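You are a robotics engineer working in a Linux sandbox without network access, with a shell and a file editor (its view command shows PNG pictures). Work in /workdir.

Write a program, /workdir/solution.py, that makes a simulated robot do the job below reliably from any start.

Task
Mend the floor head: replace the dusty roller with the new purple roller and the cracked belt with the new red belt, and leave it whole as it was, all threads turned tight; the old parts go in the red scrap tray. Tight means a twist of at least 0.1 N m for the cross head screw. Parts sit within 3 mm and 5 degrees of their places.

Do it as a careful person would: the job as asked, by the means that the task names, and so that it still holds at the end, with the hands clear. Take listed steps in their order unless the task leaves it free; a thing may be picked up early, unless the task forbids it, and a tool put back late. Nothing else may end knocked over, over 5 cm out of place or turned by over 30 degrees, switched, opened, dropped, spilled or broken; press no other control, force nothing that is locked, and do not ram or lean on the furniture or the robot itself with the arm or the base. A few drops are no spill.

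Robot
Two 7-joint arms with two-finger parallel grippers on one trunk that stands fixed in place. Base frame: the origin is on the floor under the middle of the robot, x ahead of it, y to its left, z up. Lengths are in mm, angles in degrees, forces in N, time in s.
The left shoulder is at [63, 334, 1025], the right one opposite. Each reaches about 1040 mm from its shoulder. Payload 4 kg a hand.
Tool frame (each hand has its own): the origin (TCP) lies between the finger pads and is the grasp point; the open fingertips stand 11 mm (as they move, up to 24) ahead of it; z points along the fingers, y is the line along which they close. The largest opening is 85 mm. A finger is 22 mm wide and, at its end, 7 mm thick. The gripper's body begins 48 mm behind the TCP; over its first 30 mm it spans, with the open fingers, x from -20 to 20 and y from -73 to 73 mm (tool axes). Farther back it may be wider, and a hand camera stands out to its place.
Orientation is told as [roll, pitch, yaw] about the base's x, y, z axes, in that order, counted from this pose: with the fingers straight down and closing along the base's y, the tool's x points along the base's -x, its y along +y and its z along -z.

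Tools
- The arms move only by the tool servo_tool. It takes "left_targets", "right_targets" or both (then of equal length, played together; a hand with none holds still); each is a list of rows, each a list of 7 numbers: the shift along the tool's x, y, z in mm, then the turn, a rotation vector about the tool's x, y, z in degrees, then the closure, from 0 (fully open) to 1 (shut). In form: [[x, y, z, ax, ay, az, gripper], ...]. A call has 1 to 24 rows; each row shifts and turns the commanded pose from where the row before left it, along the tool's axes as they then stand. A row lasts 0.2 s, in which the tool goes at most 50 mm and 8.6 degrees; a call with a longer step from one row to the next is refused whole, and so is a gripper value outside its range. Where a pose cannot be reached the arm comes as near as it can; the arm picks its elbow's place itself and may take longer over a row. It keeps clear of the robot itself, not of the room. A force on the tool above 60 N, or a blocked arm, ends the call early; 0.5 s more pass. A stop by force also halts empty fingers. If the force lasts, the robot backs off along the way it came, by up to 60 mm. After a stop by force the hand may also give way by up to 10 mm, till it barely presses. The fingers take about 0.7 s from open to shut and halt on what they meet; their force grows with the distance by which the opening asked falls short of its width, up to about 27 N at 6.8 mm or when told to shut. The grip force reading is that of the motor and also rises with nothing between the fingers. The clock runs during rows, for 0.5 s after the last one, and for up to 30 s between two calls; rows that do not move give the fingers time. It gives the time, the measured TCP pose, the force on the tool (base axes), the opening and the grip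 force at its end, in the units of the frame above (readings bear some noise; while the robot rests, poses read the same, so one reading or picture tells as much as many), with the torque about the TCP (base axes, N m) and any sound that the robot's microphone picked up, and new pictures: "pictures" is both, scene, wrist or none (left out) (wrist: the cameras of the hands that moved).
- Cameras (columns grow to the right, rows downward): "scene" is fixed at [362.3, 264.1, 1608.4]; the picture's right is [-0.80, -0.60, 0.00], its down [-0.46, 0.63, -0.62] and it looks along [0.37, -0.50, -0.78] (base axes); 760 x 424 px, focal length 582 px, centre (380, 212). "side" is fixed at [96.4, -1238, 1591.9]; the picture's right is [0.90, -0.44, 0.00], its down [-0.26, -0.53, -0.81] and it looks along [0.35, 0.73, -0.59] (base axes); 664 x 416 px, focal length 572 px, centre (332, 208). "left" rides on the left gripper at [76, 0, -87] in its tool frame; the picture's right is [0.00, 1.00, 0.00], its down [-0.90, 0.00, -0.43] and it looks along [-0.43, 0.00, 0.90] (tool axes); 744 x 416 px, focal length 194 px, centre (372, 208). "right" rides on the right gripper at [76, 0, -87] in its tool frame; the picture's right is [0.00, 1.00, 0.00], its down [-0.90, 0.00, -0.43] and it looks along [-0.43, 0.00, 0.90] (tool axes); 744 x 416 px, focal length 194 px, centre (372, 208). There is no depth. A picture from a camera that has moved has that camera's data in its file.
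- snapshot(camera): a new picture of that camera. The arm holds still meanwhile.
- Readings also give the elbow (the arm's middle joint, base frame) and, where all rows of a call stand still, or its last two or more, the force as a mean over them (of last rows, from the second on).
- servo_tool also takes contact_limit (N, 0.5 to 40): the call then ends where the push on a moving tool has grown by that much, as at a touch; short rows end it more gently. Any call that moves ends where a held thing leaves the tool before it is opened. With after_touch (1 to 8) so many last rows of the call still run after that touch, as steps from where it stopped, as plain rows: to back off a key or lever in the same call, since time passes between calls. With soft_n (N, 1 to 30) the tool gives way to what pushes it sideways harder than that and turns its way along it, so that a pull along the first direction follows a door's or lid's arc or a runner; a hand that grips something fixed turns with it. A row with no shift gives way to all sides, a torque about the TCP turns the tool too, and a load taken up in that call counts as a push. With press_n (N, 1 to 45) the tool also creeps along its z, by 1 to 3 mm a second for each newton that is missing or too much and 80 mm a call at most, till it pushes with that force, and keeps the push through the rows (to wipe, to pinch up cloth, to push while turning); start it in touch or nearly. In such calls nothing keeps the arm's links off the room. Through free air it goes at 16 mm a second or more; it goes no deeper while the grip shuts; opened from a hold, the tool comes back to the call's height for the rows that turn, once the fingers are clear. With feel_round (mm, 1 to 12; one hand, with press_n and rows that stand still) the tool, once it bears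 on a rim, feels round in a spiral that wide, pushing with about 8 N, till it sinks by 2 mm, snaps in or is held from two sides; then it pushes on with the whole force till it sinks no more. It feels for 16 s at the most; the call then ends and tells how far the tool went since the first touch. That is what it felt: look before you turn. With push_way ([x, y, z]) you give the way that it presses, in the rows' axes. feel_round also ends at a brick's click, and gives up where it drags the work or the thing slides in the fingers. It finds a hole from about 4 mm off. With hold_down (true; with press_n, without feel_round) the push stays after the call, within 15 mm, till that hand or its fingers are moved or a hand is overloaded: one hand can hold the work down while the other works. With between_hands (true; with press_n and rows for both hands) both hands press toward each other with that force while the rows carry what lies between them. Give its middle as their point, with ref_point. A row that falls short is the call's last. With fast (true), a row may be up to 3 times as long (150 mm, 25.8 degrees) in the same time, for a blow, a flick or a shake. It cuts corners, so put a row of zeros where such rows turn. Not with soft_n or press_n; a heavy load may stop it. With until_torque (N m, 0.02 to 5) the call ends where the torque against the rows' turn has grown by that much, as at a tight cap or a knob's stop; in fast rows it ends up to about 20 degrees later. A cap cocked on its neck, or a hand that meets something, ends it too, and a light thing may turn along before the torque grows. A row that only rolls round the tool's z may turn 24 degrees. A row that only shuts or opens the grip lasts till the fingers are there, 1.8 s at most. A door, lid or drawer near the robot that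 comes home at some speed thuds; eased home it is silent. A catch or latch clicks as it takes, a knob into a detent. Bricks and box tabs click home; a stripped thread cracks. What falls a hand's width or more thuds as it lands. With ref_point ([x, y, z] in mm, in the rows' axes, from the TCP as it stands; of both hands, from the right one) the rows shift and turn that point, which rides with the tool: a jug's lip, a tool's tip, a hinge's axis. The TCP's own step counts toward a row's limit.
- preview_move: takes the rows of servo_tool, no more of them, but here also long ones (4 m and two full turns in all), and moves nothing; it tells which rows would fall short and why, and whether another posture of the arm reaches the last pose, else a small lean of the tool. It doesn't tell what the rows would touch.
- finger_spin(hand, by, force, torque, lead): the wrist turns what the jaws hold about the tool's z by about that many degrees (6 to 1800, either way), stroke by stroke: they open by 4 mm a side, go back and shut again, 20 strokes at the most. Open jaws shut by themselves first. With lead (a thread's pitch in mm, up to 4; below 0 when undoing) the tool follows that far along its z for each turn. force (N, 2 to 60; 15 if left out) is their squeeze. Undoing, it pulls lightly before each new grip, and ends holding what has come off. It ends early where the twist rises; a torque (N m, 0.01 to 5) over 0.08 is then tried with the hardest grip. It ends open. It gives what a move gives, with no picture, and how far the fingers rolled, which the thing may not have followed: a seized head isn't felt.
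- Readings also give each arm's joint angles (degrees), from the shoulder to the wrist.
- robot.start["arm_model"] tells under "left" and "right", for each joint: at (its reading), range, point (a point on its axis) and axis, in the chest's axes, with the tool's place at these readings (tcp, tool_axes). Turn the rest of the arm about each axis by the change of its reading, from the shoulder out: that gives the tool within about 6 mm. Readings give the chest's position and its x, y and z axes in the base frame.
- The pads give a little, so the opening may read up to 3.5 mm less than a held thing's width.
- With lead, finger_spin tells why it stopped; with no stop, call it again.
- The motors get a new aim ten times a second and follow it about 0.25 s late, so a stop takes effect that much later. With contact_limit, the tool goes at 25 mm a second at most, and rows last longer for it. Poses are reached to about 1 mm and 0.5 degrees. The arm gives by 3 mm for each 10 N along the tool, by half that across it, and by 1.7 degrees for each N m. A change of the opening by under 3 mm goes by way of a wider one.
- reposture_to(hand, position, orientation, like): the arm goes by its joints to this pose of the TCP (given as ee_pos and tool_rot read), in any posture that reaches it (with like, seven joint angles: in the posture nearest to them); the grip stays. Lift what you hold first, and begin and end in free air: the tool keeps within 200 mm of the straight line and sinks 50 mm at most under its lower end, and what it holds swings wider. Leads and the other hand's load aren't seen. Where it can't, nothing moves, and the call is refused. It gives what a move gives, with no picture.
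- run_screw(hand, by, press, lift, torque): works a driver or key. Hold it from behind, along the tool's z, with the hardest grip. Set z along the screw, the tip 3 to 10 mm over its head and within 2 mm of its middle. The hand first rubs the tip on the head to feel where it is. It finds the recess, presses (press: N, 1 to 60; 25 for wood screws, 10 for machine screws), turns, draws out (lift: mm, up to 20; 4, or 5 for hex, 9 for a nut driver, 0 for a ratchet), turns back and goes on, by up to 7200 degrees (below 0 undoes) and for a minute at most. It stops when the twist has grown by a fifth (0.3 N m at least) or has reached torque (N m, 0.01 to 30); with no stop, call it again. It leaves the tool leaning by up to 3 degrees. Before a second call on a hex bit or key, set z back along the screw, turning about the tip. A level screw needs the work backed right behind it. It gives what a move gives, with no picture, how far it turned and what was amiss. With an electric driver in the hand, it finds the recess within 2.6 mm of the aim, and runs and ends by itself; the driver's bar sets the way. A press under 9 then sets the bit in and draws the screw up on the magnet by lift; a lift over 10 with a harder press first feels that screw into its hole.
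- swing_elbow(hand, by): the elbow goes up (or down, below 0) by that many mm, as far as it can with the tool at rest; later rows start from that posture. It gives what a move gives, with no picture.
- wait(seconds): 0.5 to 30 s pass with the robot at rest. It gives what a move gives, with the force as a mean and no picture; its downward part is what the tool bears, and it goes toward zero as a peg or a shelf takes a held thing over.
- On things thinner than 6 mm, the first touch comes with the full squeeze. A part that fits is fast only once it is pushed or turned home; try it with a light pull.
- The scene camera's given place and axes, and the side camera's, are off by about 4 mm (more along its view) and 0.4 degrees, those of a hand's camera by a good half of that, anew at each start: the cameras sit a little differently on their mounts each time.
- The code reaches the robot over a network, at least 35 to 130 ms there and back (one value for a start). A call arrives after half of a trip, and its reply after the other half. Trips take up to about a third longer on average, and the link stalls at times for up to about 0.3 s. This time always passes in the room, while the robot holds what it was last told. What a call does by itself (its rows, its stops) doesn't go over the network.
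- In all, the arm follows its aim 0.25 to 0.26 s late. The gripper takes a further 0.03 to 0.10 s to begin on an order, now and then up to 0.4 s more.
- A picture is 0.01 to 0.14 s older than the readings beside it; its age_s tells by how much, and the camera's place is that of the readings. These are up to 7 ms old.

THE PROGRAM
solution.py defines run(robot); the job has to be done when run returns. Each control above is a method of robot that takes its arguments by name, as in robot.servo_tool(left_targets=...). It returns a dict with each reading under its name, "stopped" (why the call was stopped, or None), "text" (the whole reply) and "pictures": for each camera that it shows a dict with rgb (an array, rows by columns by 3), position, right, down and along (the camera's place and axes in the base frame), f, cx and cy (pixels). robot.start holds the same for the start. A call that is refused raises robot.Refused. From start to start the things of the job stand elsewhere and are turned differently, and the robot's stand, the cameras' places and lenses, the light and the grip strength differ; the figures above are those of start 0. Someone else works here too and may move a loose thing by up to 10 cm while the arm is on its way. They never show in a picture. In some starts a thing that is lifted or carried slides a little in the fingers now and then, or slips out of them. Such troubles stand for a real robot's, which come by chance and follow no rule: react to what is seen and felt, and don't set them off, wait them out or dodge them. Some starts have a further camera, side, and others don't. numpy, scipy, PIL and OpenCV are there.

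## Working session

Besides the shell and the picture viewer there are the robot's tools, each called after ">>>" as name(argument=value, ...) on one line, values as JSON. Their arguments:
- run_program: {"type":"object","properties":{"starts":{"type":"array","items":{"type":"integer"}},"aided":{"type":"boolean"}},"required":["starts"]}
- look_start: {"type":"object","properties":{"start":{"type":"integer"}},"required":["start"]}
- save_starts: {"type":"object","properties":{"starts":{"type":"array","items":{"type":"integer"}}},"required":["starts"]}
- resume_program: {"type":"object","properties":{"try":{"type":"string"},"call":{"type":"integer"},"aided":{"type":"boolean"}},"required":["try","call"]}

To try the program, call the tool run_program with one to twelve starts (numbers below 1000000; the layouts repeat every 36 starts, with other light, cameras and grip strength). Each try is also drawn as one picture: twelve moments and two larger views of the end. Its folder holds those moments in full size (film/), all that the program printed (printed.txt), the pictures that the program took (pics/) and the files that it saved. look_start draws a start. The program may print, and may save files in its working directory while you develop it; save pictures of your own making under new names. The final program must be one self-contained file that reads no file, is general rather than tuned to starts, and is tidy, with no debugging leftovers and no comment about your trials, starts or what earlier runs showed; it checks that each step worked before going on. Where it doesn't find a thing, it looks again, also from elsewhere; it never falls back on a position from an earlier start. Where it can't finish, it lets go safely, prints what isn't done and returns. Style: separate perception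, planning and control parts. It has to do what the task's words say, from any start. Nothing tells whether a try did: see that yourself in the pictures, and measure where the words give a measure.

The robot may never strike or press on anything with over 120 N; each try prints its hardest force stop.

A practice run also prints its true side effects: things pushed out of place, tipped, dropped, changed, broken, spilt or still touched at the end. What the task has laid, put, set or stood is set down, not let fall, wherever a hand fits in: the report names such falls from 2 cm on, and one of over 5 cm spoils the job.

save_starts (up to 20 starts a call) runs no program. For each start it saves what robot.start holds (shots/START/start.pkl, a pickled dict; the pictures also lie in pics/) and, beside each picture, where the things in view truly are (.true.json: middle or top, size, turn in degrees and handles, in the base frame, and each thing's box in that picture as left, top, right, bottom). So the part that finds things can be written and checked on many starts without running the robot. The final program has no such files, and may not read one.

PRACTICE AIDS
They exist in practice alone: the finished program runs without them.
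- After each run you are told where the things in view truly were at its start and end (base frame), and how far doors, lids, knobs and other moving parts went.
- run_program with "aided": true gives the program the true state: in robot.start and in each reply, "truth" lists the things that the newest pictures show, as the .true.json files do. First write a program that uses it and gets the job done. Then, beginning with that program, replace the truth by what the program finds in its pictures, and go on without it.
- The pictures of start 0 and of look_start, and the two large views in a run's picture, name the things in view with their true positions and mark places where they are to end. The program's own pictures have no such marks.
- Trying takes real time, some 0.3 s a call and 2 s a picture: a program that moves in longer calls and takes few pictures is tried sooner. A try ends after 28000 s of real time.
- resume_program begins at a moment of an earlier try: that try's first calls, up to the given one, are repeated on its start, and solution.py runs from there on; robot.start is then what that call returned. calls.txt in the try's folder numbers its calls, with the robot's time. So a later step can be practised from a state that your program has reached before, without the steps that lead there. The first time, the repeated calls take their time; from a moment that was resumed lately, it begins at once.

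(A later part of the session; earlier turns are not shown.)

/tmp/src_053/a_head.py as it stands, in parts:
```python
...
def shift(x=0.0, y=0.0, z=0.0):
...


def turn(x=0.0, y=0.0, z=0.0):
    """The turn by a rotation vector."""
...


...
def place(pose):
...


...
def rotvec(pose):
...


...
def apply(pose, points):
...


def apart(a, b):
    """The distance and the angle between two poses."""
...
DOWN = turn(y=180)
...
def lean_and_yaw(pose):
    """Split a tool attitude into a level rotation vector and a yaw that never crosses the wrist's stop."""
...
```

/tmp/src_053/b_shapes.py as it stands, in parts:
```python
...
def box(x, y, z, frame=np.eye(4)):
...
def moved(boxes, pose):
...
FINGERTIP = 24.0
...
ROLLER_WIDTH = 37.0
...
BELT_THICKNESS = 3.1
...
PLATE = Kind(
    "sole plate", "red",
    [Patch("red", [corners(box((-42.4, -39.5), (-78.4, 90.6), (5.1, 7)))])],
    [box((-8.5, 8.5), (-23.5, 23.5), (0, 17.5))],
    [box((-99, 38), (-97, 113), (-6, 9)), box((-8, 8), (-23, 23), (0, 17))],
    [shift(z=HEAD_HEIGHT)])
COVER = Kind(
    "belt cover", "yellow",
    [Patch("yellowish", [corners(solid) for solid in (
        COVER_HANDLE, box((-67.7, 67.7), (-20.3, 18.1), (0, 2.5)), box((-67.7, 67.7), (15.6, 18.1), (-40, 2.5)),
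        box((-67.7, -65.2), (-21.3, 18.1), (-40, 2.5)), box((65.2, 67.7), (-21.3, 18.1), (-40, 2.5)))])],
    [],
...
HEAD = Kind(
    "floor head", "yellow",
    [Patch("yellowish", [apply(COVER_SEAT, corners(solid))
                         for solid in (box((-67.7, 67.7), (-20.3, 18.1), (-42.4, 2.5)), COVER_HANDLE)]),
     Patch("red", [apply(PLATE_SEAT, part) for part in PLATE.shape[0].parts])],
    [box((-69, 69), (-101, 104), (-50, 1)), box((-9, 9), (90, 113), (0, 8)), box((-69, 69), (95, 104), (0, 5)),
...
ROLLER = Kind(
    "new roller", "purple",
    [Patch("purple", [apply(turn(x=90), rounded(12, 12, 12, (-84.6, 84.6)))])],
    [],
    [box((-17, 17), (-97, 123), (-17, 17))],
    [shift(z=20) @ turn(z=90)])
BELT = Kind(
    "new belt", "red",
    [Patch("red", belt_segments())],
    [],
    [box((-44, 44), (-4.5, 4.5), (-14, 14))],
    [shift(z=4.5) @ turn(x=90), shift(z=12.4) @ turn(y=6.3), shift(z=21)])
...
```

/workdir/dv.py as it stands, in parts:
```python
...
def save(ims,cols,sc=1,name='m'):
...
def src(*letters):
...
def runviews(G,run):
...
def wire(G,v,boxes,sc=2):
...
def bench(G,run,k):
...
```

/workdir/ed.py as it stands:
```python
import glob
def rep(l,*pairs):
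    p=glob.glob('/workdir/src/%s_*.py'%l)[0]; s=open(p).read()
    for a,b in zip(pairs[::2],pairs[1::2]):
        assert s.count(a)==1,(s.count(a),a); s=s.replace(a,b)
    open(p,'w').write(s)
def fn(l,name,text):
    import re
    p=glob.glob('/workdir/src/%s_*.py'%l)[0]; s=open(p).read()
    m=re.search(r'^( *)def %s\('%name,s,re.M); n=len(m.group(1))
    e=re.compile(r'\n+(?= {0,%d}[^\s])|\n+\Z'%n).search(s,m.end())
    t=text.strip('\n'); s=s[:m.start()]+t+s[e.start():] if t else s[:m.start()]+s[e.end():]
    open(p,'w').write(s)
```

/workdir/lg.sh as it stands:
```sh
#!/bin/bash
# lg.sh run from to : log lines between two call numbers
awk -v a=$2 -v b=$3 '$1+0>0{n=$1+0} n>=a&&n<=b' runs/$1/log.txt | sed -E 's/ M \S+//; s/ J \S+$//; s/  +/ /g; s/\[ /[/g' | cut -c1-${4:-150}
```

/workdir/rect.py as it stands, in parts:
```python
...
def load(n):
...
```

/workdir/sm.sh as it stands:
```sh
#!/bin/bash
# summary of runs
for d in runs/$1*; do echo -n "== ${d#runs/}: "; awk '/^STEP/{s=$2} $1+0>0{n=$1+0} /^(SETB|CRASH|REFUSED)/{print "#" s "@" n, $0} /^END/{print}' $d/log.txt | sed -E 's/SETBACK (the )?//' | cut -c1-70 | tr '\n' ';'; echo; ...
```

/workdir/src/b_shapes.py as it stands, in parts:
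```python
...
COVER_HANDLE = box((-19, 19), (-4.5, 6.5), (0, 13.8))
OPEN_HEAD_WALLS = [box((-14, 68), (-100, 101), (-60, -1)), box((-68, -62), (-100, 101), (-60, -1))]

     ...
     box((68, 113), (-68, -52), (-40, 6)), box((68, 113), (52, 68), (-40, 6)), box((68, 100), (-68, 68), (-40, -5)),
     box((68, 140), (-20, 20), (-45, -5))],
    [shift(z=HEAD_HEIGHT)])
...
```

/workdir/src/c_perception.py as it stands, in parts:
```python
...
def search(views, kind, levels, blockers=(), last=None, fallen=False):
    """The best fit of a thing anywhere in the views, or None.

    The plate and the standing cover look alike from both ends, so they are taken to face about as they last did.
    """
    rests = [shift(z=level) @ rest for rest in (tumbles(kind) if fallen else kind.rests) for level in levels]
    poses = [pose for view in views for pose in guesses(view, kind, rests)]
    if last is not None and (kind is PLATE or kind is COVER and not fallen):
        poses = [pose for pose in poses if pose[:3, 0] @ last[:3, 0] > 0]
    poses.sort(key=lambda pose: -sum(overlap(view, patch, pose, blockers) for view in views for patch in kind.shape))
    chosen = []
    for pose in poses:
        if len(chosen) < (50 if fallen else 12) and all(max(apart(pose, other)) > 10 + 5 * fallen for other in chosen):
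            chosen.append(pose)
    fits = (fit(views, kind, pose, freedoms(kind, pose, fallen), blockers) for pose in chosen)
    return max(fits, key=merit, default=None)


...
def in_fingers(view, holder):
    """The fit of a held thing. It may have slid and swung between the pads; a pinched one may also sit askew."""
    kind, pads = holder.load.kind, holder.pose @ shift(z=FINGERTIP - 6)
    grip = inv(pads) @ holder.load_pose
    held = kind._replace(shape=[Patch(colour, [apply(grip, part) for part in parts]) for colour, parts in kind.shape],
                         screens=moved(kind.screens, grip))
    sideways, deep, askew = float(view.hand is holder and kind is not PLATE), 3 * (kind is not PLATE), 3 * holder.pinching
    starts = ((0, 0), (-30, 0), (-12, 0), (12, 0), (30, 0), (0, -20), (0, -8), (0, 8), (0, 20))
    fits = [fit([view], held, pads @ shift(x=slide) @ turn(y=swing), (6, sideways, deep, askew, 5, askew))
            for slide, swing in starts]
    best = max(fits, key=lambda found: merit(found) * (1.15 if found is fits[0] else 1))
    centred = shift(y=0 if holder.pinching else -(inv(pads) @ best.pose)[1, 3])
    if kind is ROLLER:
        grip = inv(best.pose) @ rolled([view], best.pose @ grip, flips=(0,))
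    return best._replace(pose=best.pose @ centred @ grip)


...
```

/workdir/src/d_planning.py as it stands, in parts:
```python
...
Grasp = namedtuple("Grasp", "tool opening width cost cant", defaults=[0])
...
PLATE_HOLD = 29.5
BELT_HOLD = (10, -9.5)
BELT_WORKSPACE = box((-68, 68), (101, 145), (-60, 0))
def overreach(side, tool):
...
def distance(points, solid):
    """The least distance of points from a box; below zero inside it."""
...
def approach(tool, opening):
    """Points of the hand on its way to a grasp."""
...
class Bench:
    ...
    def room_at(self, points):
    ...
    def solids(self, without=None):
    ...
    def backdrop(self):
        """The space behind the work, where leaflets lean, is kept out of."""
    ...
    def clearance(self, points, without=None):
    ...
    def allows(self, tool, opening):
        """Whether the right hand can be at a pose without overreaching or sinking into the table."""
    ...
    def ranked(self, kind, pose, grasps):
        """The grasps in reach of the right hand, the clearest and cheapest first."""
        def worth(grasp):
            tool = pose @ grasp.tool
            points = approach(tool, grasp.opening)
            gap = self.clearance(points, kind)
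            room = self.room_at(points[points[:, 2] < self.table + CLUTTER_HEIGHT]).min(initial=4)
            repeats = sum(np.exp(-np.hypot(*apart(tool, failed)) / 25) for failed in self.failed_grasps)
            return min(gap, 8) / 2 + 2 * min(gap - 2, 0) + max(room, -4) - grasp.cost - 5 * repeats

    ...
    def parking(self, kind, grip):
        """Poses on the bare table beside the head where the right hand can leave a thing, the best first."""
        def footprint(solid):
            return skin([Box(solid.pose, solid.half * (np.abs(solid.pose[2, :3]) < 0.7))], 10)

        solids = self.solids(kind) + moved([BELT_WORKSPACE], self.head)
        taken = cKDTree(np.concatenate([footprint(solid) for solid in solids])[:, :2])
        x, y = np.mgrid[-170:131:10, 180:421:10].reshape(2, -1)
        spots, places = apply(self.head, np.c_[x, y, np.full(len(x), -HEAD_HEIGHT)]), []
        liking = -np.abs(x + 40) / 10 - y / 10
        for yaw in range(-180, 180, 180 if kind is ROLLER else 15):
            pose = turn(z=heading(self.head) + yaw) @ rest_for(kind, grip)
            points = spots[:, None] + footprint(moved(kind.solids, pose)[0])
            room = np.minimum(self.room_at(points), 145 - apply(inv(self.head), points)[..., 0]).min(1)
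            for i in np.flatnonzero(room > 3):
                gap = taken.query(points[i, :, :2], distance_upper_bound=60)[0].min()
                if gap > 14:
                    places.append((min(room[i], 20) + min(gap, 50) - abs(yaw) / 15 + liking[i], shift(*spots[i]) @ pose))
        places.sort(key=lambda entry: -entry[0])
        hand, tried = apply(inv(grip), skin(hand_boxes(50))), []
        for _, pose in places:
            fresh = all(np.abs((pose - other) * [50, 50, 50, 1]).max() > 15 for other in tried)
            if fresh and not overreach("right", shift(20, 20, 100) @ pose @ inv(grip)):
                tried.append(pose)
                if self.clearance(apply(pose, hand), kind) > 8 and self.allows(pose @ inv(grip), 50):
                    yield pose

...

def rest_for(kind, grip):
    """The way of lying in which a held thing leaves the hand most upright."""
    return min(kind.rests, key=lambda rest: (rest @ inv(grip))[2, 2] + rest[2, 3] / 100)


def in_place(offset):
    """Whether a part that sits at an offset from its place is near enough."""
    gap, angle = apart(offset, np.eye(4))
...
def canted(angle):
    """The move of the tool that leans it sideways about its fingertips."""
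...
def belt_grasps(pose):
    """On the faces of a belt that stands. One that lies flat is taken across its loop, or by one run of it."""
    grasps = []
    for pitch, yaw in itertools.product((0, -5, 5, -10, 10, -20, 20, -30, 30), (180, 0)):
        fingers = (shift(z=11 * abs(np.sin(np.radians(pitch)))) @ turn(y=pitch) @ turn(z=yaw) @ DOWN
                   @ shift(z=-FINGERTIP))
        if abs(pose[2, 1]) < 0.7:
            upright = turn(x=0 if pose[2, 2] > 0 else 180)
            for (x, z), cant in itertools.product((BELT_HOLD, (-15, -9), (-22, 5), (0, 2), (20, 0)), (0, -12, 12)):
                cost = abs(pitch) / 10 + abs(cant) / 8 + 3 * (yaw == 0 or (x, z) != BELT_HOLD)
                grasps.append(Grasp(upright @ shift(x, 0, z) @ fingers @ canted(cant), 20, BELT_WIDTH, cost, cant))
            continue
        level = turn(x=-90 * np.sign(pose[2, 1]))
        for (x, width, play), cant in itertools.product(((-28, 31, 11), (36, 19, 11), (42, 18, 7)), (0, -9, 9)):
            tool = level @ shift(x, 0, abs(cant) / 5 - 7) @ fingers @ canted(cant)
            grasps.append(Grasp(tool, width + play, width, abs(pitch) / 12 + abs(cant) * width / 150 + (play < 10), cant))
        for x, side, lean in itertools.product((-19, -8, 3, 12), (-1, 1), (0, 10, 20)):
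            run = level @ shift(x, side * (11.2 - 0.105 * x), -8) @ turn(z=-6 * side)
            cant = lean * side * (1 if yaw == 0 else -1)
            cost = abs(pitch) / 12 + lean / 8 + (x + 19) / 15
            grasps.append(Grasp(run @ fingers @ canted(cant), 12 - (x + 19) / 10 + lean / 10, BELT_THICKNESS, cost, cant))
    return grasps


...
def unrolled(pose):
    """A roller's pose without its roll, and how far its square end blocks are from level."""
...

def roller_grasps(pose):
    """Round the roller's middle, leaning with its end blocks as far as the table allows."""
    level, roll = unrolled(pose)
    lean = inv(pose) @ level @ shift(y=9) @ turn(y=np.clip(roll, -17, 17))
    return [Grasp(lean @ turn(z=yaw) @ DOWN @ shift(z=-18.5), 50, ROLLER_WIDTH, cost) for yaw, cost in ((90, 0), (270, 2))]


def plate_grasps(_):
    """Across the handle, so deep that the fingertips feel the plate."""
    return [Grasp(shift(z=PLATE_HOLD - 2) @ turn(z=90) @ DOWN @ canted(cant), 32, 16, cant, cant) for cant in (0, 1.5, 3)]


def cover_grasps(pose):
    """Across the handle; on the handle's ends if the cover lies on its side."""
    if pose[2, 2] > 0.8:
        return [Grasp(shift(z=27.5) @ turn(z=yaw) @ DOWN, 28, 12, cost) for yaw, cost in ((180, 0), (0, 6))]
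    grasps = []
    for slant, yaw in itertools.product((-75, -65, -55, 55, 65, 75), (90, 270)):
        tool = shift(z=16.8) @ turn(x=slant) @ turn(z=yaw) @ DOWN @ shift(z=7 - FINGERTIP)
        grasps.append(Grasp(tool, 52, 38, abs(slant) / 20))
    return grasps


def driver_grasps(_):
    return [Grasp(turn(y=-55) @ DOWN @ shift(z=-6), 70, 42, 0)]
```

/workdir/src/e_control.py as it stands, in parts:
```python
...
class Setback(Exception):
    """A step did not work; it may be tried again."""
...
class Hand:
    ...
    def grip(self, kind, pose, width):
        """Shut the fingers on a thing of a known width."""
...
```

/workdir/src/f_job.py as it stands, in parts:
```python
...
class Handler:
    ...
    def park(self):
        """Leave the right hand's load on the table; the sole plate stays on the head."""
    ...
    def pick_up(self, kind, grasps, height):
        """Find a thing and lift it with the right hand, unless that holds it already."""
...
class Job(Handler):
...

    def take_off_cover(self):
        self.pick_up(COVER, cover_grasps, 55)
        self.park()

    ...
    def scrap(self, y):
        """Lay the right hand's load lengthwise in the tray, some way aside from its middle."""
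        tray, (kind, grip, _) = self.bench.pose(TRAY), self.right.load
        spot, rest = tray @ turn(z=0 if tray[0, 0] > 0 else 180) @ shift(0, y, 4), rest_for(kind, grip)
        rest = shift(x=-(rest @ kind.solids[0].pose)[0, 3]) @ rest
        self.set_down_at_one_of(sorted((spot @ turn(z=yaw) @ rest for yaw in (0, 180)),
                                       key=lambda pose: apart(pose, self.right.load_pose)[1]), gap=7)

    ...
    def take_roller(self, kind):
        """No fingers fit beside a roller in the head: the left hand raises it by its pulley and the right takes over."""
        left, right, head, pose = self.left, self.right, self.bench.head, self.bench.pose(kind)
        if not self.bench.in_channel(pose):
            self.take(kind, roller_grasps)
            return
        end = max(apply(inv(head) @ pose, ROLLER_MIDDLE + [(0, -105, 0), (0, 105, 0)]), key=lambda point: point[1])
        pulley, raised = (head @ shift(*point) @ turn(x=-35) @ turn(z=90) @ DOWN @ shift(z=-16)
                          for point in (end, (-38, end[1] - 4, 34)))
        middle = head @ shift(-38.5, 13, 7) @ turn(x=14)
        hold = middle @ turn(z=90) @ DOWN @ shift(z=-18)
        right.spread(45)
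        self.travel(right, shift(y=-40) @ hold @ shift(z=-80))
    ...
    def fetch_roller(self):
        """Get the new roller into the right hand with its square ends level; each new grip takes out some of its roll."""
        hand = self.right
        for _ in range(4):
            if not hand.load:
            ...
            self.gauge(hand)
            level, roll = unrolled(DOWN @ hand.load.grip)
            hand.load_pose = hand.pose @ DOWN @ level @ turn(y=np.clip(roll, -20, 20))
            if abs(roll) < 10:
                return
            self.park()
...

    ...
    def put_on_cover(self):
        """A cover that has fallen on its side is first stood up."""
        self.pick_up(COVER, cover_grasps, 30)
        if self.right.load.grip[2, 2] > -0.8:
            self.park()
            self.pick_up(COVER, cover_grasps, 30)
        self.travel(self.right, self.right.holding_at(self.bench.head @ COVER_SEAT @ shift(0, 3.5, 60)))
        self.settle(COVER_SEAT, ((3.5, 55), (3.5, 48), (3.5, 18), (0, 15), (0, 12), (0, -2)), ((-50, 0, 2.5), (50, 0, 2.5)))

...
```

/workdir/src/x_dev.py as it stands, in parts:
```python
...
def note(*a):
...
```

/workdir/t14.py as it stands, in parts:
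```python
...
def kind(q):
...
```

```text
truly, at the start (base frame, mm): purple roller middle [552.0, -248.0, 743.0], turned -90.0 degrees; red belt middle [841.0, -357.0, 724.0], turned 41.0 degrees; yellow belt cover middle [685.0, -146.0, 767.0], turned -90.0 degrees; grey sole plate middle [685.0, -263.0, 786.0], turned -90.0 degrees; cross head screw middle [693.0, -188.0, 781.0], turned -90.0 degrees; dusty roller middle [647.0, -253.0, 760.0], turned -90.0 degrees; scrap top [658.0, -570.0, 724.0], turned -90.0 degrees; electric cross screwdriver middle [829.0, -460.0, 879.0], turned -90.0 degrees
truly, at the end (base frame, mm): purple roller middle [647.0, -254.0, 760.0], turned -90.0 degrees; red belt middle [677.0, -149.0, 760.0], turned -89.0 degrees; yellow belt cover middle [685.0, -146.0, 767.0], turned -90.0 degrees; grey sole plate middle [685.0, -263.0, 786.0], turned -90.0 degrees; cross head screw middle [693.0, -188.0, 781.0], turned -88.0 degrees; dusty roller middle [661.0, -586.0, 743.0], turned -179.0 degrees; cracked belt middle [659.0, -547.0, 737.0], turned -89.0 degrees; scrap top [658.0, -570.0, 724.0], turned -90.0 degrees; blue mailer right front ear middle [477.0, 461.0, 721.0], turned to -0.0 degrees (shut 90.0, open 0.0); blue mailer right wall top middle [560.0, 415.0, 721.0], turned to 0.0 degrees (shut 90.0, open 0.0); blue mailer right inner wall middle [560.0, 381.0, 721.0], turned to 0.0 degrees (shut 90.0, open 0.0); blue mailer right outer wall middle [560.0, 450.0, 721.0], turned to -0.0 degrees (shut 90.0, open 0.0); electric cross screwdriver middle [828.0, -459.0, 879.0], turned -90.0 degrees; red scrap tray middle [658.0, -570.0, 732.0], turned -90.0 degrees; blue mailer front wall middle [475.0, 580.0, 721.0],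 turned to 0.0 degrees (shut 90.0, open 0.0); yellow bristle strip middle [610.0, -725.0, 785.0], turned -90.0 degrees
truly, parts that move: blue mailer right front ear turns from 90 (shut) to 0 (open) degrees: -0 at the start, -0 to -0 on the way, -0 at the end; blue mailer right wall top turns from 90 (shut) to 0 (open) degrees: 0 at the start, 0 to 0 on the way, 0 at the end; blue mailer right inner wall turns from 90 (shut) to 0 (open) degrees: 0 at the start, 0 to 0 on the way, 0 at the end; blue mailer right outer wall turns from 90 (shut) to 0 (open) degrees: -0 at the start, -0 to -0 on the way, -0 at the end; blue mailer front wall turns from 90 (shut) to 0 (open) degrees: 0 at the start, 0 to 0 on the way, 0 at the end; blue mailer right back ear turns from 90 (shut) to 0 (open) degrees: 0 at the start, 0 to 0 on the way, 0 at the end; blue mailer back wall turns from 90 (shut) to 0 (open) degrees: -0 at the start, -0 to -0 on the way, -0 at the end; way bar (green end pushed in: it drives in; red: o slides from -5 (shut) to 5 (open) mm: -5 at the start, -5 to 5 on the way, 5 at the end
ok 0

start 61: the program ran to its end; ended at 974 s after 491 calls; force stops 0; side effects: none; picture: runs/056_start61/film.png
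truly, at the start (base frame, mm): purple roller middle [552.0, -248.0, 743.0], turned -90.0 degrees; red belt middle [593.0, -332.0, 724.0], turned 73.0 degrees; yellow belt cover middle [685.0, -146.0, 767.0], turned -90.0 degrees; grey sole plate middle [685.0, -263.0, 786.0], turned -90.0 degrees; dusty roller middle [647.0, -253.0, 760.0], turned -90.0 degrees; scrap top [658.0, -570.0, 724.0], turned -90.0 degrees; address label middle [713.0, 250.0, 795.0], turned -90.0 degrees; electric cross screwdriver middle [829.0, -460.0, 879.0], turned -90.0 degrees; red scrap tray middle [658.0, -570.0, 732.0], turned -90.0 degrees; way bar (green end pushed in: it drives in; red: o middle [834.0, -460.0, 828.0], slid to -5.0 (shut -5.0, open 5.0); label feeder middle [761.0, 250.0, 757.0], turned -90.0 degrees; yellow bristle strip middle [610.0, -725.0, 785.0], turned -90.0 degrees
truly, at the end (base frame, mm): purple roller middle [647.0, -253.0, 760.0], turned -90.0 degrees; red belt middle [677.0, -149.0, 760.0], turned -89.0 degrees; yellow belt cover middle [685.0, -146.0, 767.0], turned -90.0 degrees; grey sole plate middle [685.0, -264.0, 786.0], turned -90.0 degrees; cross head screw middle [693.0, -188.0, 781.0], turned 128.0 degrees; dusty roller middle [658.0, -585.0, 742.0], turned 0.0 degrees; cracked belt middle [659.0, -544.0, 737.0], turned -90.0 degrees; scrap top [658.0, -571.0, 724.0], turned -90.0 degrees; blue mailer right front ear middle [477.0, 461.0, 721.0], turned to -0.0 degrees (shut 90.0, open 0.0); blue mailer right wall top middle [560.0, 415.0, 721.0], turned to 0.0 degrees (shut 90.0, open 0.0); blue mailer right inner wall middle [560.0, 381.0, 721.0], turned to 0.0 degrees (shut 90.0, open 0.0); blue mailer right outer wall middle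 [560.0, 450.0, 721.0], turned to -0.0 degrees (shut 90.0, open 0.0); electric cross screwdriver middle [829.0, -459.0, 879.0], turned -89.0 degrees; red scrap tray middle [658.0, -571.0, 732.0], turned -90.0 degrees; yellow bristle strip middle [610.0, -725.0, 785.0], turned -90.0 degrees; blue mailer front wall middle [475.0, 580.0, 721.0], turned to 0.0 degrees (shut 90.0, open 0.0)
truly, parts that move: way bar (green end pushed in: it drives in; red: o slides from -5 (shut) to 5 (open) mm: -5 at the start, -5 to 5 on the way, 5 at the end; blue mailer right front ear turns from 90 (shut) to 0 (open) degrees: -0 at the start, -0 to -0 on the way, -0 at the end; blue mailer right wall top turns from 90 (shut) to 0 (open) degrees: 0 at the start, 0 to 0 on the way, 0 at the end; blue mailer right inner wall turns from 90 (shut) to 0 (open) degrees: 0 at the start, 0 to 0 on the way, 0 at the end; blue mailer right outer wall turns from 90 (shut) to 0 (open) degrees: -0 at the start, -0 to -0 on the way, -0 at the end; blue mailer front wall turns from 90 (shut) to 0 (open) degrees: 0 at the start, 0 to 0 on the way, 0 at the end; blue mailer right back ear turns from 90 (shut) to 0 (open) degrees: 0 at the start, 0 to 0 on the way, 0 at the end; electric cross screwdriver shaft turns from 0 (shut) to 360 (open) degrees: 0 at the start, 0 to 11614.4 on the way, 4634.5 at the end
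ok 2
```

```bash
cd /workdir && rm -rf /tmp/src_056 && cp -r src /tmp/src_056 && ./sm.sh 056 | grep "#"; echo; sed -E 's/ M \S+//; s/  +/ /g' runs/056_start52/log.txt | grep -E "touch|preview" | awk '/preview/{if(++p>1)next} {print}' | cut -c1-150; echo; ./lg.sh 056_start56 128 150 130 | grep -E "SPOT|left the|SETB|touch"; echo; ./lg.sh 056_start53 225 300 130 | grep -B2 -E "SETB" | grep -v "^--"
```

```text
== 056_start51: #7@210 new roller is out of reach;#8@262 new belt slipped out of the fingers;#8@301 new belt slipped out of the fingers;END real 1360;
== 056_start52: #1@43 something is in the way of the new belt;#1@61 something is in the way of the new belt;#1@78 something is in the way of the new belt;#1@95 something is in the way of the new belt;
== 056_start53: #8@243 something is in the way of the new belt;#8@260 something is in the way of the new belt;#8@277 new belt slipped out of the fingers;#8@299 new belt slipped out of the fingers;
== 056_start54: #10@370 sole plate is not down in its place;END real 1214;
== 056_start56: #4@133 belt cover slipped out of the fingers;#4@146 belt cover is out of reach;#4@157 belt cover is out of reach;#4@168 belt cover is out of reach;
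== 056_start61: #6@205 dusty roller slipped out of the fingers;#6@207 dusty roller slipped out of the fingers;END real 1200;

42 r 7 c 810.5,-374.6,756.7 12.4,10.4,-102.3 F 0.6,0,0.7 w 24.7 row 6: touch J -12,69,-14,44,5,53,81
60 r 7 c 816.2,-366.2,754.3 5.8,6.3,-102 F 0.5,-0.2,0.7 w 29.5 row 5: touch J -4,77,6,22,-12,74,85
77 r 7 c 810.1,-361.1,765.3 -14.2,-1.6,78 F 1.6,-0.6,1 w 29.9 row 3: touch J 13,72,49,48,-53,61,-78
94 r 7 c 816.7,-363.2,753.7 5.8,1.7,-102.1 F -0.2,-0.3,0.7 w 30.0 row 5: touch J 0,79,27,19,-28,77,85

133 r 16 c 685.2,-145.6,859.3 -2.1,-0.2,180 F 0.2,-0.5,-0.5 w 0.0 row 15: the held thing left the tool; the commanded pose is now 
SETBACK the belt cover slipped out of the fingers
SPOT belt cover [689.5 -97.5 745.8] [-124.8 -0.1 0.1] | T [690, -97, 746] 90.0 124
SETBACK the belt cover is out of reach

242 r 7 c 552.9,-368.9,760.6 -0.2,-5.3,-27.2 F 0,-0.1,0.4 w 24.5 row 4: touch
243 r 1 553,-369.3,762 -0.2,-5.4,-27.2 F -0.2,0.1,0.5 w 24.5 
SETBACK something is in the way of the new belt
259 r 7 c 552.6,-370.9,760.6 -0.2,5.2,152.7 F -0.5,0.2,0.7 w 24.9 row 5: touch
260 r 1 552.9,-371.7,761.6 -0.2,5.3,152.7 F 0,-0.2,-0.3 w 24.9 
SETBACK something is in the way of the new belt
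276 r 2 576.9,-392.4,744.9 0,5,146.7 F 1,-1.6,2.6 w 2.4 
277 r 14 c 577,-391.8,770.6 0,4.9,146.7 F 0.5,0,0.6 w 0.0 row 9: the held thing left the tool; the commanded pose is now the measu
SETBACK the new belt slipped out of the fingers
298 r 2 578.7,-393.7,748.4 3.5,19.9,147.3 F 0.2,0.8,0.2 w 2.6 
299 r 14 c 578.6,-394.6,788.9 3.5,19.9,147.2 F -0.1,1,0.6 w 0.1 row 13: the held thing left the tool; the commanded pose is now th
SETBACK the new belt slipped out of the fingers
```

```bash
cd /workdir && ./lg.sh 056_start51 200 216 200 | grep -E "SPOT|preview|SETB"; ./lg.sh 056_start54 350 392 120 | grep -E "SPOT|GAUGE|put|press|SETB|touch|seated"; python - <<'E'
from dv import *
G={}; exec(src(*'abcd'),G); globals().update({k:v for k,v in G.items() if k[0]!='_'})
V=runviews(G,'056_start52'); H=V[-1].r['head']
B=moved([box((-76,122),(-112,146),(-60,-54))],H)
print(len(V),place(H))
ims=[wire(G,V[i],B,2) for i in (-1,-4,1,4)]
ims=[ims[0][200:700,400:1150],ims[1][200:700,600:1350],ims[2][50:550,380:1130],ims[3][50:550,380:1130]]
save(ims,2)
E
```

```text
SPOT new roller [717.7 -46.3 738. ] [-3.8 4. 86.9] | T [717, -46, 738] -3.0 0
SETBACK the new roller is out of reach
GAUGE sole plate [686.1 -232.7 796.5] [-3.1 0. -0.2] d [-0. 29.2 0. ] [-2.9 0. -0. ] 0.81 47 | T [687, -261, 798] -90.0 
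354 r 2 c 713,-301.4,816 0.5,-2.1,90.1 F -1.3,-0.4,0.6 w 15.9 row 2: touch
put [-0.3 -0.5 1.8]
360 r 14 c 714.3,-321.9,823.3 -0.1,-0.5,89.9 F -0.5,0.3,1.1 w 0.0 row 8: touch
363 r 14 c 714.9,-220.5,808.9 -0.4,-0.5,90 F 0.6,-0.4,0.7 w 0.0 row 13: touch
press heights sole plate [14.3 -0.1]
366 r 14 c 716.3,-320.4,823.3 -0.4,-0.5,90 F 0.1,0.2,1.5 w 0.0 row 11: touch
press heights sole plate [14.3 0. ]
SETBACK the sole plate is not down in its place
SPOT sole plate [683.3 -290.1 786. ] [-0. -0. -0.4] | T [685, -291, 789] -90.0 2
386 r 7 c 714.2,-297.8,810.9 -0.5,-0.4,89.3 F -0.5,0.2,0.8 w 32.0 row 7: touch
GAUGE sole plate [685.3 -263.4 795.7] [-3.2 -0.6 -0.2] d [-0. -1.3 0. ] [-3.6 0. -0. ] 0.73 83 | T [686, -263, 797] -90.
24 [ 684.14 -268.47  779.66]
```

View /workdir/pics/m.png

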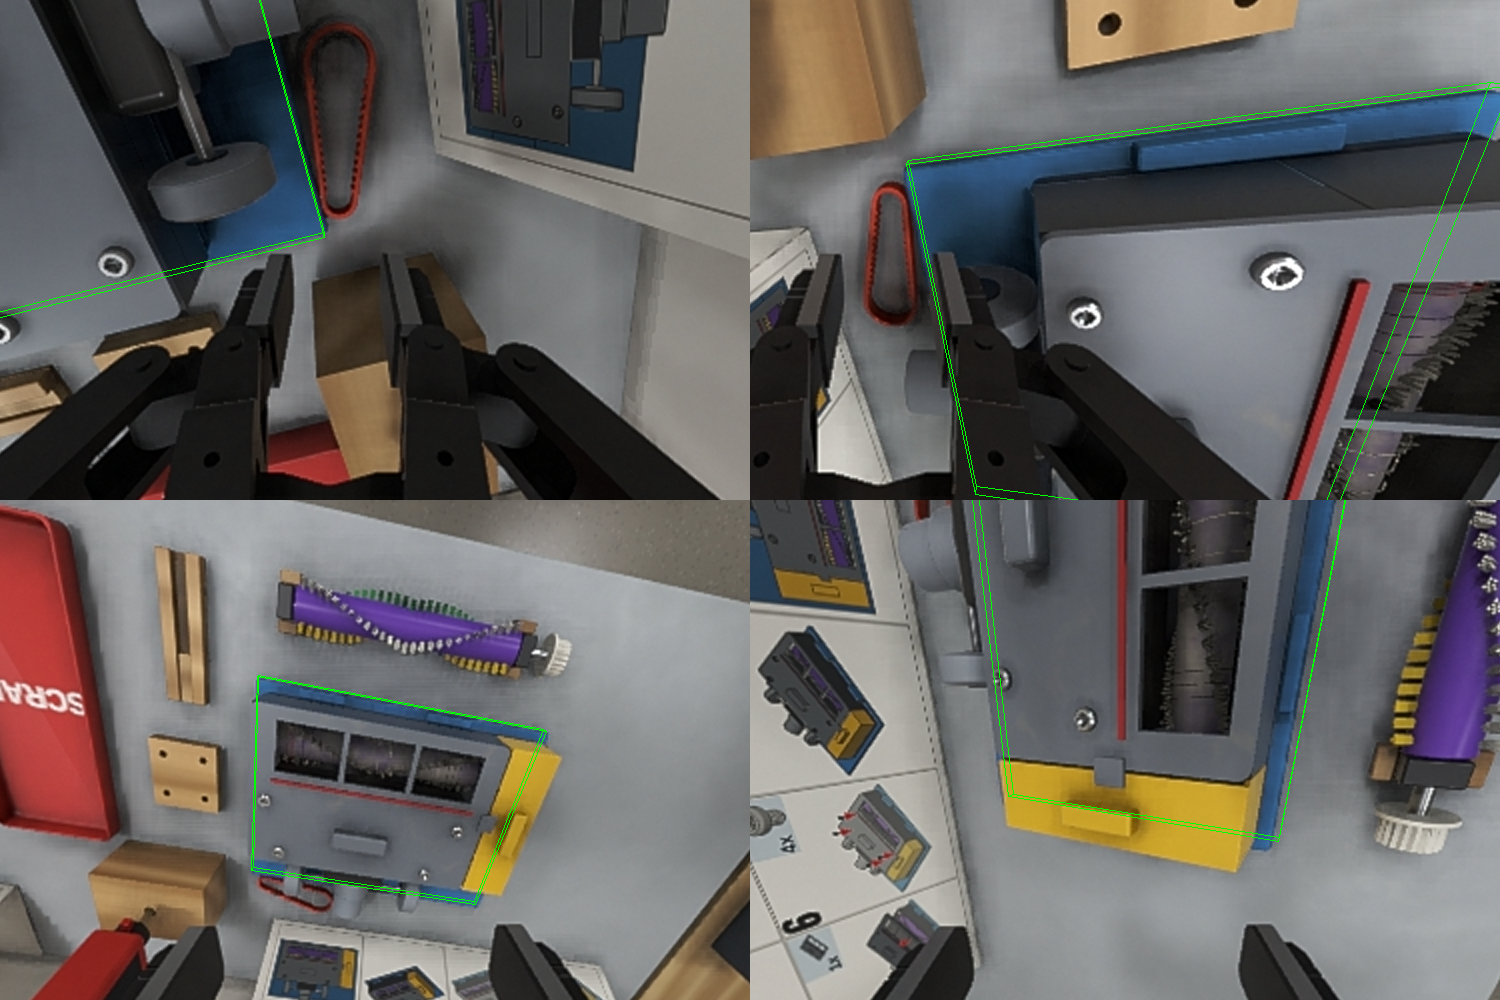

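```bash
cd /workdir && python - <<'E'
from ed import *
rep('b',"""     box((68, 140), (-20, 20), (-45, -5))],""","""     box((68, 140), (-20, 20), (-45, -5)), box((-77, 122), (-111, 150), (-75, -51))],""",
"""OPEN_HEAD_WALLS = ""","""COVER_TILTS = [shift(z=40), shift(z=18) @ turn(x=-90), shift(z=16.5) @ turn(x=-126)]
OPEN_HEAD_WALLS = """)
rep('c',"""    if last is not None and (kind is PLATE or kind is COVER and not fallen):
        poses = [pose for pose in poses if pose[:3, 0] @ last[:3, 0] > 0]
""","""    if last is not None and (kind is PLATE or kind is COVER):
        poses = [pose for pose in poses if pose[:3, 0] @ last[:3, 0] > 0 or pose[2, 2] < 0.8]
""","""            for slide, swing in starts]""","""            for slide, swing in starts if kind is not PLATE or not slide]""")
rep('d',"itertools.product((-19, -8, 3, 12), (-1, 1), (0, 10, 20))","itertools.product((-19, -5, 10, 24), (-1, 1), (-10, 0, 10, 20))",
"""            cost = abs(pitch) / 12 + lean / 8 + (x + 19) / 15
            grasps.append(Grasp(run @ fingers @ canted(cant), 12 - (x + 19) / 10 + lean / 10, BELT_THICKNESS, cost, cant))
""","""            opening, cost = 10 - x / 10 + abs(lean) / 10, 1.3 + x / 15 + abs(pitch) / 12 + abs(lean) / 8
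            grasps.append(Grasp(run @ fingers @ canted(cant), opening, BELT_THICKNESS, cost, cant))
""","""+ max(room, -4) - grasp.cost""","""+ np.clip(min(room, 4 * room), -12, 4) - grasp.cost""")
fn('d','rest_for','''
def rest_for(kind, grip):
    """The way of lying that leaves the hand most upright, but for the cover: the one nearest to standing."""
    if kind is COVER:
        return next((rest for rest in COVER_TILTS if (rest @ inv(grip))[2, 2] < -0.22), COVER_TILTS[-1])
    return min(kind.rests, key=lambda rest: (rest @ inv(grip))[2, 2] + rest[2, 3] / 100)
''')
fn('d','cover_grasps','''
def cover_grasps(pose):
    """Across the handle. A cover that has fallen over is taken by the handle's ends, or else by an end wall."""
    if pose[2, 2] > 0.8:
        return [Grasp(shift(z=27.5) @ turn(z=yaw) @ DOWN @ canted(cant), 28, 12, cost + abs(cant), cant)
                for yaw, cost in ((180, 0), (0, 6)) for cant in (0, -12, 12)]

    def fingers(slant):
        return turn(x=slant) @ turn(z=-90 * np.sign(slant)) @ DOWN @ shift(z=-FINGERTIP)

    return ([Grasp(shift(z=16.8) @ fingers(slant) @ shift(z=7), 52, 38, abs(slant) / 20)
             for slant in (-75, -65, -55, 55, 65, 75)]
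            + [Grasp(shift(x, -13, -28) @ fingers(slant) @ shift(z=4), 18, 2.5, slant / 15)
               for x in (-66.5, 66.5) for slant in (70, 90, 120, 150, 180, 195)])
''')
fn('d','roller_grasps','''
def roller_grasps(pose):
    """Best round the roller's middle, leaning with its end blocks as far as the table allows."""
    level, roll = unrolled(pose)
    square = np.clip(roll, -17, 17)
    return [Grasp(inv(pose) @ level @ shift(y=ROLLER_HOLD + y) @ turn(y=lean) @ turn(x=pitch) @ turn(z=yaw) @ DOWN
                  @ shift(z=-18.5), 50, ROLLER_WIDTH, abs(lean - square) / 2 + abs(pitch) / 2 + abs(y) / 4 + yaw / 90)
            for y, lean, pitch, yaw in itertools.product((0, -45, 45), (square, -17, -8, 0, 8, 17), (0, -25, 25), (90, 270))]


def fit_for_slots(grip):
    """Whether a roller is held square, near its middle and with its end blocks level."""
    return abs(unrolled(DOWN @ grip)[1]) < 10 and abs(grip[2, 1]) < 0.25 and abs(inv(grip)[1, 3] - ROLLER_HOLD) < 30
''')
rep('d',"BELT_HOLD = (10","ROLLER_HOLD = 9.0\nBELT_HOLD = (10")
rep('f',"""            level, roll = unrolled(DOWN @ hand.load.grip)
            hand.load_pose = hand.pose @ DOWN @ level @ turn(y=np.clip(roll, -20, 20))
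            if abs(roll) < 10:
""","""            level, roll = unrolled(DOWN @ hand.load.grip)
            hand.load_pose = hand.pose @ DOWN @ level @ turn(y=np.clip(roll, -20, 20))
            if fit_for_slots(hand.load.grip):
""","""    def take_off_cover(self):
        self.pick_up(COVER, cover_grasps, 55)
""",'''    def fetch_cover(self, height):
        """Lift the cover by its handle. One that has fallen over is first stood up, a turn at a time."""
        for _ in range(4):
            self.pick_up(COVER, cover_grasps, height)
            if self.right.load.grip[2, 2] < -0.8:
                return
            self.park()
            if self.bench.pose(COVER)[2, 2] < 0.8:
                self.bench.fallen.add(COVER.name)
        raise Setback("the belt cover does not stand up")

    def take_off_cover(self):
        self.fetch_cover(55)
''','''        """A cover that has fallen on its side is first stood up."""
        self.pick_up(COVER, cover_grasps, 30)
        if self.right.load.grip[2, 2] > -0.8:
            self.park()
            self.pick_up(COVER, cover_grasps, 30)
''','''        self.fetch_cover(30)
''')
E
cat > t20.py <<'E'
from dv import *
import time
G={}; exec(src(*'abcd'),G); globals().update({k:v for k,v in G.items() if k[0]!='_'})
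np.set_printoptions(precision=0)
def B(r,k):
    b=bench(G,r,k); b.fixtures=moved(HEAD.solids,b.head)+b.fixtures[6:]; return b
def show(b,K,f,n=2,pose=None):
    pose=b.pose(K) if pose is None else pose; t=time.time(); R=b.ranked(K,pose,f(pose))
    for g in R[:n]:
        T=pose@g.tool; P=approach(T,g.opening)
        print('   tip',apply(g.tool,(0,0,FINGERTIP)),'lean',lean_and_yaw(T)[0][:2],'yaw %.0f w %g cost %.1f gap %.1f room %.1f'%(lean_and_yaw(T)[1],g.width,g.cost,b.clearance(P,K),b.room_at(P[P[:,2]<b.table+22]).min(initial=4)),len(R),'%.1fs'%(time.time()-t))
    return R
if __name__=='__main__':
  for r,k in (('056_start52',1),('056_start53',8),('053_start60',3),('056_start48',8),('056_start61',8),('056_start55',1),('056_start50',8)):
    print(r); show(B(r,k),BELT,belt_grasps)
  for r in ('056_start51','056_start40','053_start38','053_start56'): print(r); show(B(r,7),ROLLER,roller_grasps,1)
  b=B('056_start56',4)
  for ang,z in ((-124.8,16.5),(140,15)):
    pose=shift(690,-88,720+z)@turn(x=ang); print('cover',ang)
    for i in range(4):
        b.note(COVER,pose); g=show(b,COVER,cover_grasps,1)[0]; grip=inv(g.tool)
        if grip[2,2]<-.8: break
        pose=next(b.parking(COVER,grip)); print('  ->',place(pose),rotvec(pose))
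E
python t20.py
```

```text
056_start52
   tip [ 10.  -4. -11.] lean [ 15. -16.] yaw 249 w 3.1 cost 4.9 gap -4.9 room -5.4 212 1.7s
   tip [ -5.  -8. -12.] lean [-3. -9.] yaw 71 w 3.1 cost 2.2 gap -6.2 room -5.6 212 1.7s
056_start53
   tip [42. -6. -0.] lean [-2. -5.] yaw 333 w 18 cost 1.4 gap 30.5 room 3.1 730 5.6s
   tip [42. -6. -0.] lean [-2. -5.] yaw 153 w 18 cost 1.4 gap 30.5 room 3.1 730 5.6s
053_start60
   tip [-22.  -1.   5.] lean [ -8. -12.] yaw 261 w 9 cost 4.5 gap 7.7 room -20.9 174 1.2s
   tip [-22.  -1.   5.] lean [ -8. -12.] yaw 81 w 9 cost 4.5 gap 7.7 room -20.9 174 1.2s
056_start48
   tip [42. -7. -0.] lean [-2. -1.] yaw -8 w 18 cost 1.0 gap 6.2 room 4.0 702 5.7s
   tip [42. -7. -0.] lean [-2. -1.] yaw 172 w 18 cost 1.0 gap 6.2 room 4.0 702 5.7s
056_start61
   tip [10. -7.  9.] lean [  8. -12.] yaw 107 w 3.1 cost 3.6 gap 2.9 room 0.1 738 5.8s
   tip [10. -7.  9.] lean [  8. -12.] yaw 287 w 3.1 cost 3.6 gap 2.9 room 0.1 738 5.8s
056_start55
   tip [10. -7. 11.] lean [  2. -11.] yaw 308 w 3.1 cost 3.6 gap 9.9 room 4.0 186 1.3s
   tip [-5. -6. 12.] lean [ -2. -14.] yaw 308 w 3.1 cost 3.1 gap 5.9 room 4.0 186 1.4s
056_start50
   tip [0. 1. 2.] lean [12.  7.] yaw 185 w 9 cost 4.5 gap 6.0 room 4.0 232 1.7s
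   tip [-0.  1.  2.] lean [12.  7.] yaw 5 w 9 cost 4.5 gap 6.0 room 4.0 232 1.7s
056_start51
   tip [ 0.  9. -6.] lean [-1.  0.] yaw 177 w 37 cost 1.0 gap 33.8 room 4.0 56 0.4s
056_start40
   tip [ 0.  9. -5.] lean [-0.  1.] yaw 90 w 37 cost 1.0 gap 14.8 room 4.0 108 0.8s
053_start38
   tip [ 0.  9. -6.] lean [-1.  0.] yaw -10 w 37 cost 1.0 gap 26.6 room 4.0 64 0.5s
053_start56
   tip [ 0.  9. -6.] lean [-2.  1.] yaw 152 w 37 cost 1.0 gap 20.7 room 4.0 92 0.7s
cover -124.8
   tip [-66.  -9. -28.] lean [-35.  -0.] yaw 270 w 2.5 cost 6.0 gap 17.9 room 4.0 8 0.1s
  -> [644.  71. 737.] [-88.  23. -23.]
   tip [-66.  -9. -28.] lean [-0.  0.] yaw 240 w 2.5 cost 6.0 gap 52.9 room 4.0 6 0.0s
  -> [644.  71. 737.] [-88.  23. -23.]
   tip [-66.  -9. -28.] lean [-0.  0.] yaw 240 w 2.5 cost 6.0 gap 52.9 room 4.0 6 0.0s
  -> [644.  71. 737.] [-88.  23. -23.]
   tip [-66.  -9. -28.] lean [-0.  0.] yaw 240 w 2.5 cost 6.0 gap 52.9 room 4.0 6 0.0s
  -> [644.  71. 737.] [-88.  23. -23.]
cover 140
   tip [-66. -14. -24.] lean [-25.  -0.] yaw 270 w 2.5 cost 13.0 gap -15.2 room 4.0 1 0.0s
  -> [775.  11. 736.] [-104.   80.  -41.]
   tip [-66. -11. -25.] lean [  6. -23.] yaw 195 w 2.5 cost 10.0 gap 91.6 room 4.0 6 0.0s
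  -> [724.  71. 737.] [-81.  47. -47.]
   tip [-66. -10. -26.] lean [ 15. -26.] yaw 210 w 2.5 cost 8.0 gap 68.7 room 4.0 4 0.0s
  -> [644.  71. 737.] [-88.  23. -23.]
   tip [-66.  -9. -28.] lean [-0.  0.] yaw 240 w 2.5 cost 6.0 gap 52.9 room 4.0 6 0.0s
  -> [644.  71. 737.] [-88.  23. -23.]
```

```bash
cd /workdir && python - <<'E'
from ed import *
rep('d',"""            if fresh and not overreach("right", shift(20, 20, 100) @ pose @ inv(grip)):
""","""            leaving, fetching = shift(20, 20, 100) @ pose @ inv(grip), shift(*apply(pose, (0, 0, 100))) @ DOWN
            if fresh and not overreach("right", leaving) and not overreach("right", fetching):
""","""            repeats = sum(np.exp(-np.hypot(*apart(tool, failed)) / 25) for failed in self.failed_grasps)
""","""            repeats = sum(np.exp(-np.hypot(*apart(tool, failed @ turn(z=flip))) / 25)
                          for failed in self.failed_grasps for flip in (0, 180))
""")
E
python - <<'E'
from t20 import *
b=B('056_start56',4)
for ang,z in ((-124.8,16.5),(140,15)):
    pose=shift(690,-70,720+z)@turn(x=ang); print('cover',ang)
    for i in range(4):
        b.note(COVER,pose); g=show(b,COVER,cover_grasps,1)[0]; grip=inv(g.tool)
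        if grip[2,2]<-.8: break
        pose=next(b.parking(COVER,grip)); print('  ->',place(pose),rotvec(pose))
b=B('056_start52',1); pose=b.pose(BELT); S=b.solids(BELT)+[b.backdrop()]; res=[]
level = turn(x=-90 * np.sign(pose[2, 1]))
for pitch,yaw,x,side,cant in itertools.product(range(-20,21,5),(0,180),(17,24,28),(-1,1),range(-15,16,5)):
    fingers = (shift(z=11 * abs(np.sin(np.radians(pitch)))) @ turn(y=pitch) @ turn(z=yaw) @ DOWN@ shift(z=-FINGERTIP))
    tool = pose@level @ shift(x, side * (11.2 - 0.105 * x), -8) @ turn(z=-6 * side) @ fingers @ canted(cant)
    if overreach('right',tool)>12: continue
    P=approach(tool,8.6); d=[distance(P,s) for s in S]
    res.append((round(min(d),1),pitch,round(lean_and_yaw(tool)[1]),x,side,cant,round(overreach('right',tool)),np.sort(d)[:3],np.argsort(d)[:3],round(b.room_at(P[P[:,2]<b.table+22]).min())))
res.sort(key=lambda r:-r[0])
for r in res[:6]: print(*r)
E
```

```text
cover -124.8
   tip [-66.  -9. -28.] lean [-35.  -0.] yaw 270 w 2.5 cost 6.0 gap 4.3 room 4.0 8 0.1s
  -> [574.  51. 737.] [ -42. -101.  101.]
   tip [-66.  -9. -29.] lean [ 14. -14.] yaw 45 w 2.5 cost 4.7 gap 22.4 room 4.0 7 0.1sTraceback (most recent call last):
  File "<stdin>", line 8, in <module>
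StopIteration
```

```bash
cd /workdir && python - <<'E'
from ed import *
rep('d',"(70, 90, 120, 150, 180, 195)","(90, 120, 150, 180, 195)","18, 2.5, slant / 15)","18, 2.5, 10 + slant / 15)")
E
python - <<'E'
from t20 import *
for r in ('056_start56','056_start40'):
  b=B(r,4)
  for ang,z in ((-124.8,16.5),(140,15)):
    pose=shift(690,-70,720+z)@turn(x=ang); print('cover',ang)
    for i in range(4):
        b.note(COVER,pose); g=show(b,COVER,cover_grasps,1)[0]; grip=inv(g.tool)
        if grip[2,2]<-.8: break
        pose=next(b.parking(COVER,grip)); print('  ->',place(pose),rotvec(pose),lean_and_yaw(pose@g.tool))
b=B('056_start52',1); pose=b.pose(BELT); S=b.solids(BELT)+[b.backdrop()]; res=[]
level = turn(x=-90 * np.sign(pose[2, 1]))
for pitch,yaw,x,side,cant in itertools.product(range(-20,21,5),(0,180),(17,24,28),(-1,1),range(-15,16,5)):
    fingers = (shift(z=11 * abs(np.sin(np.radians(pitch)))) @ turn(y=pitch) @ turn(z=yaw) @ DOWN@ shift(z=-FINGERTIP))
    tool = pose@level @ shift(x, side * (11.2 - 0.105 * x), -8) @ turn(z=-6 * side) @ fingers @ canted(cant)
    if overreach('right',tool)>12: continue
    P=approach(tool,8.6); d=[distance(P,s) for s in S]
    res.append((round(min(d),1),pitch,round(lean_and_yaw(tool)[1]),x,side,cant,round(overreach('right',tool)),np.sort(d)[:3],np.argsort(d)[:3],round(b.room_at(P[P[:,2]<b.table+22]).min())))
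res.sort(key=lambda r:-r[0])
for r in res[:6]: print(*r)
E
```

```text
cover -124.8
   tip [-66.  -9. -28.] lean [-35.  -0.] yaw 270 w 2.5 cost 16.0 gap 4.3 room 4.0 8 0.1s
  -> [574.  51. 737.] [ -42. -101.  101.] (array([ 0., -0.,  0.]), np.float64(45.086477614996895))
   tip [ 0.  7. 15.] lean [ 11. -11.] yaw 45 w 38 cost 3.8 gap -0.0 room 4.0 5 0.0s
  -> [625.  31. 759.] [  0.   0. -30.] (array([ 65., -37.,   0.]), np.float64(240.08647761499685))
   tip [-0.  0.  4.] lean [0. 0.] yaw 150 w 12 cost 0.0 gap 24.0 room 4.0 4 0.0s
cover 140
   tip [-66. -14. -24.] lean [-25.  -0.] yaw 270 w 2.5 cost 23.0 gap -15.4 room 4.0 1 0.0sTraceback (most recent call last):
  File "<stdin>", line 9, in <module>
StopIteration
```

```bash
cd /workdir && python - <<'E'
from ed import *
rep('d',"(90, 120, 150, 180, 195)","(90, 120, 145, -145)","18, 2.5, 10 + slant / 15)","18, 2.5, 10 + abs(slant) / 15)")
rep('b',"shift(z=16.5) @ turn(x=-126)]","shift(z=21) @ turn(x=90)]")
E
python - <<'E'
from t20 import *
for r in ('056_start56','056_start40'):
  b=B(r,4)
  for ang,z in ((-124.8,16.5),(140,15)):
    pose=shift(690,-70,720+z)@turn(x=ang); print('cover',ang)
    for i in range(4):
        b.note(COVER,pose); g=show(b,COVER,cover_grasps,1)[0]; grip=inv(g.tool)
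        if grip[2,2]<-.8: break
        pose=next(b.parking(COVER,grip),None)
        if pose is None: print('none'); break
        print('  ->',place(pose),rotvec(pose))
b=B('056_start52',1); pose=b.pose(BELT); S=b.solids(BELT)+[b.backdrop()]; res=[]
level = turn(x=-90 * np.sign(pose[2, 1]))
for pitch,yaw,x,side,cant in itertools.product(range(-20,21,5),(0,180),(17,24,28),(-1,1),range(-15,16,5)):
    fingers = (shift(z=11 * abs(np.sin(np.radians(pitch)))) @ turn(y=pitch) @ turn(z=yaw) @ DOWN@ shift(z=-FINGERTIP))
    tool = pose@level @ shift(x, side * (11.2 - 0.105 * x), -8) @ turn(z=-6 * side) @ fingers @ canted(cant)
    if overreach('right',tool)>12: continue
    P=approach(tool,8.6); d=[distance(P,s) for s in S]
    res.append((round(min(d),1),pitch,round(lean_and_yaw(tool)[1]),x,side,cant,round(overreach('right',tool)),np.sort(d)[:3],np.argsort(d)[:3],round(b.room_at(P[P[:,2]<b.table+22]).min())))
res.sort(key=lambda r:-r[0])
for r in res[:6]: print(*r)
E
```

```text
cover -124.8
   tip [-66.  -9. -28.] lean [-35.  -0.] yaw 270 w 2.5 cost 16.0 gap 4.3 room 4.0 4 0.0s
  -> [574.  51. 737.] [ -42. -101.  101.]
   tip [ 0.  7. 15.] lean [ 11. -11.] yaw 45 w 38 cost 3.8 gap -0.0 room 4.0 5 0.0s
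  -> [625.  31. 759.] [  0.   0. -30.]
   tip [-0.  0.  4.] lean [0. 0.] yaw 150 w 12 cost 0.0 gap 24.0 room 4.0 4 0.0s
cover 140
   tip [-66. -15. -25.] lean [-5. -0.] yaw 90 w 2.5 cost 19.7 gap -12.0 room 4.0 1 0.0s
none
cover -124.8
   tip [-66.  -9. -28.] lean [-35.  -0.] yaw 270 w 2.5 cost 16.0 gap 43.0 room 4.0 4 0.0s
  -> [645. -28. 738.] [-90.  -0.   0.]
   tip [ 0.  7. 15.] lean [-15.  -0.] yaw 270 w 38 cost 3.8 gap 95.5 room 4.0 7 0.1s
  -> [645.  12. 760.] [  0.   0. -30.]
   tip [-0.  0.  4.] lean [0. 0.] yaw 150 w 12 cost 0.0 gap 109.1 room 4.0 4 0.0s
cover 140
   tip [-66. -15. -25.] lean [-5. -0.] yaw 90 w 2.5 cost 19.7 gap 66.7 room 4.0 1 0.0s
  -> [625. -58. 741.] [89. 12. 12.]
   tip [ 0. -7. 15.] lean [14.  4.] yaw 105 w 38 cost 3.8 gap 21.1 room 4.0 4 0.0s
  -> [605. -28. 760.] [ 0.  0. 30.]
   tip [-0.  0.  4.] lean [-0.  0.] yaw 210 w 12 cost 0.0 gap 73.6 room 4.0 6 0.0s
-3.9 10 250 28 1 -10 0 [-4. -2.  1.] [2 4 7] -9
-4.0 10 250 24 1 -5 0 [-4. -2.  1.] [ 2 11 15] -5
-4.7 5 251 28 1 -5 5 [-5. -1.  2.] [ 2 15  6] -6
-4.7 15 249 24 1 -10 0 [-5. -3. -2.] [11  2  4] -8
-5.1 0 251 17 1 -10 0 [-5. -2.  1.] [ 2  4 15] -5
-5.1 0 71 17 1 10 0 [-5. -2.  1.] [ 2  4 15] -5
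```

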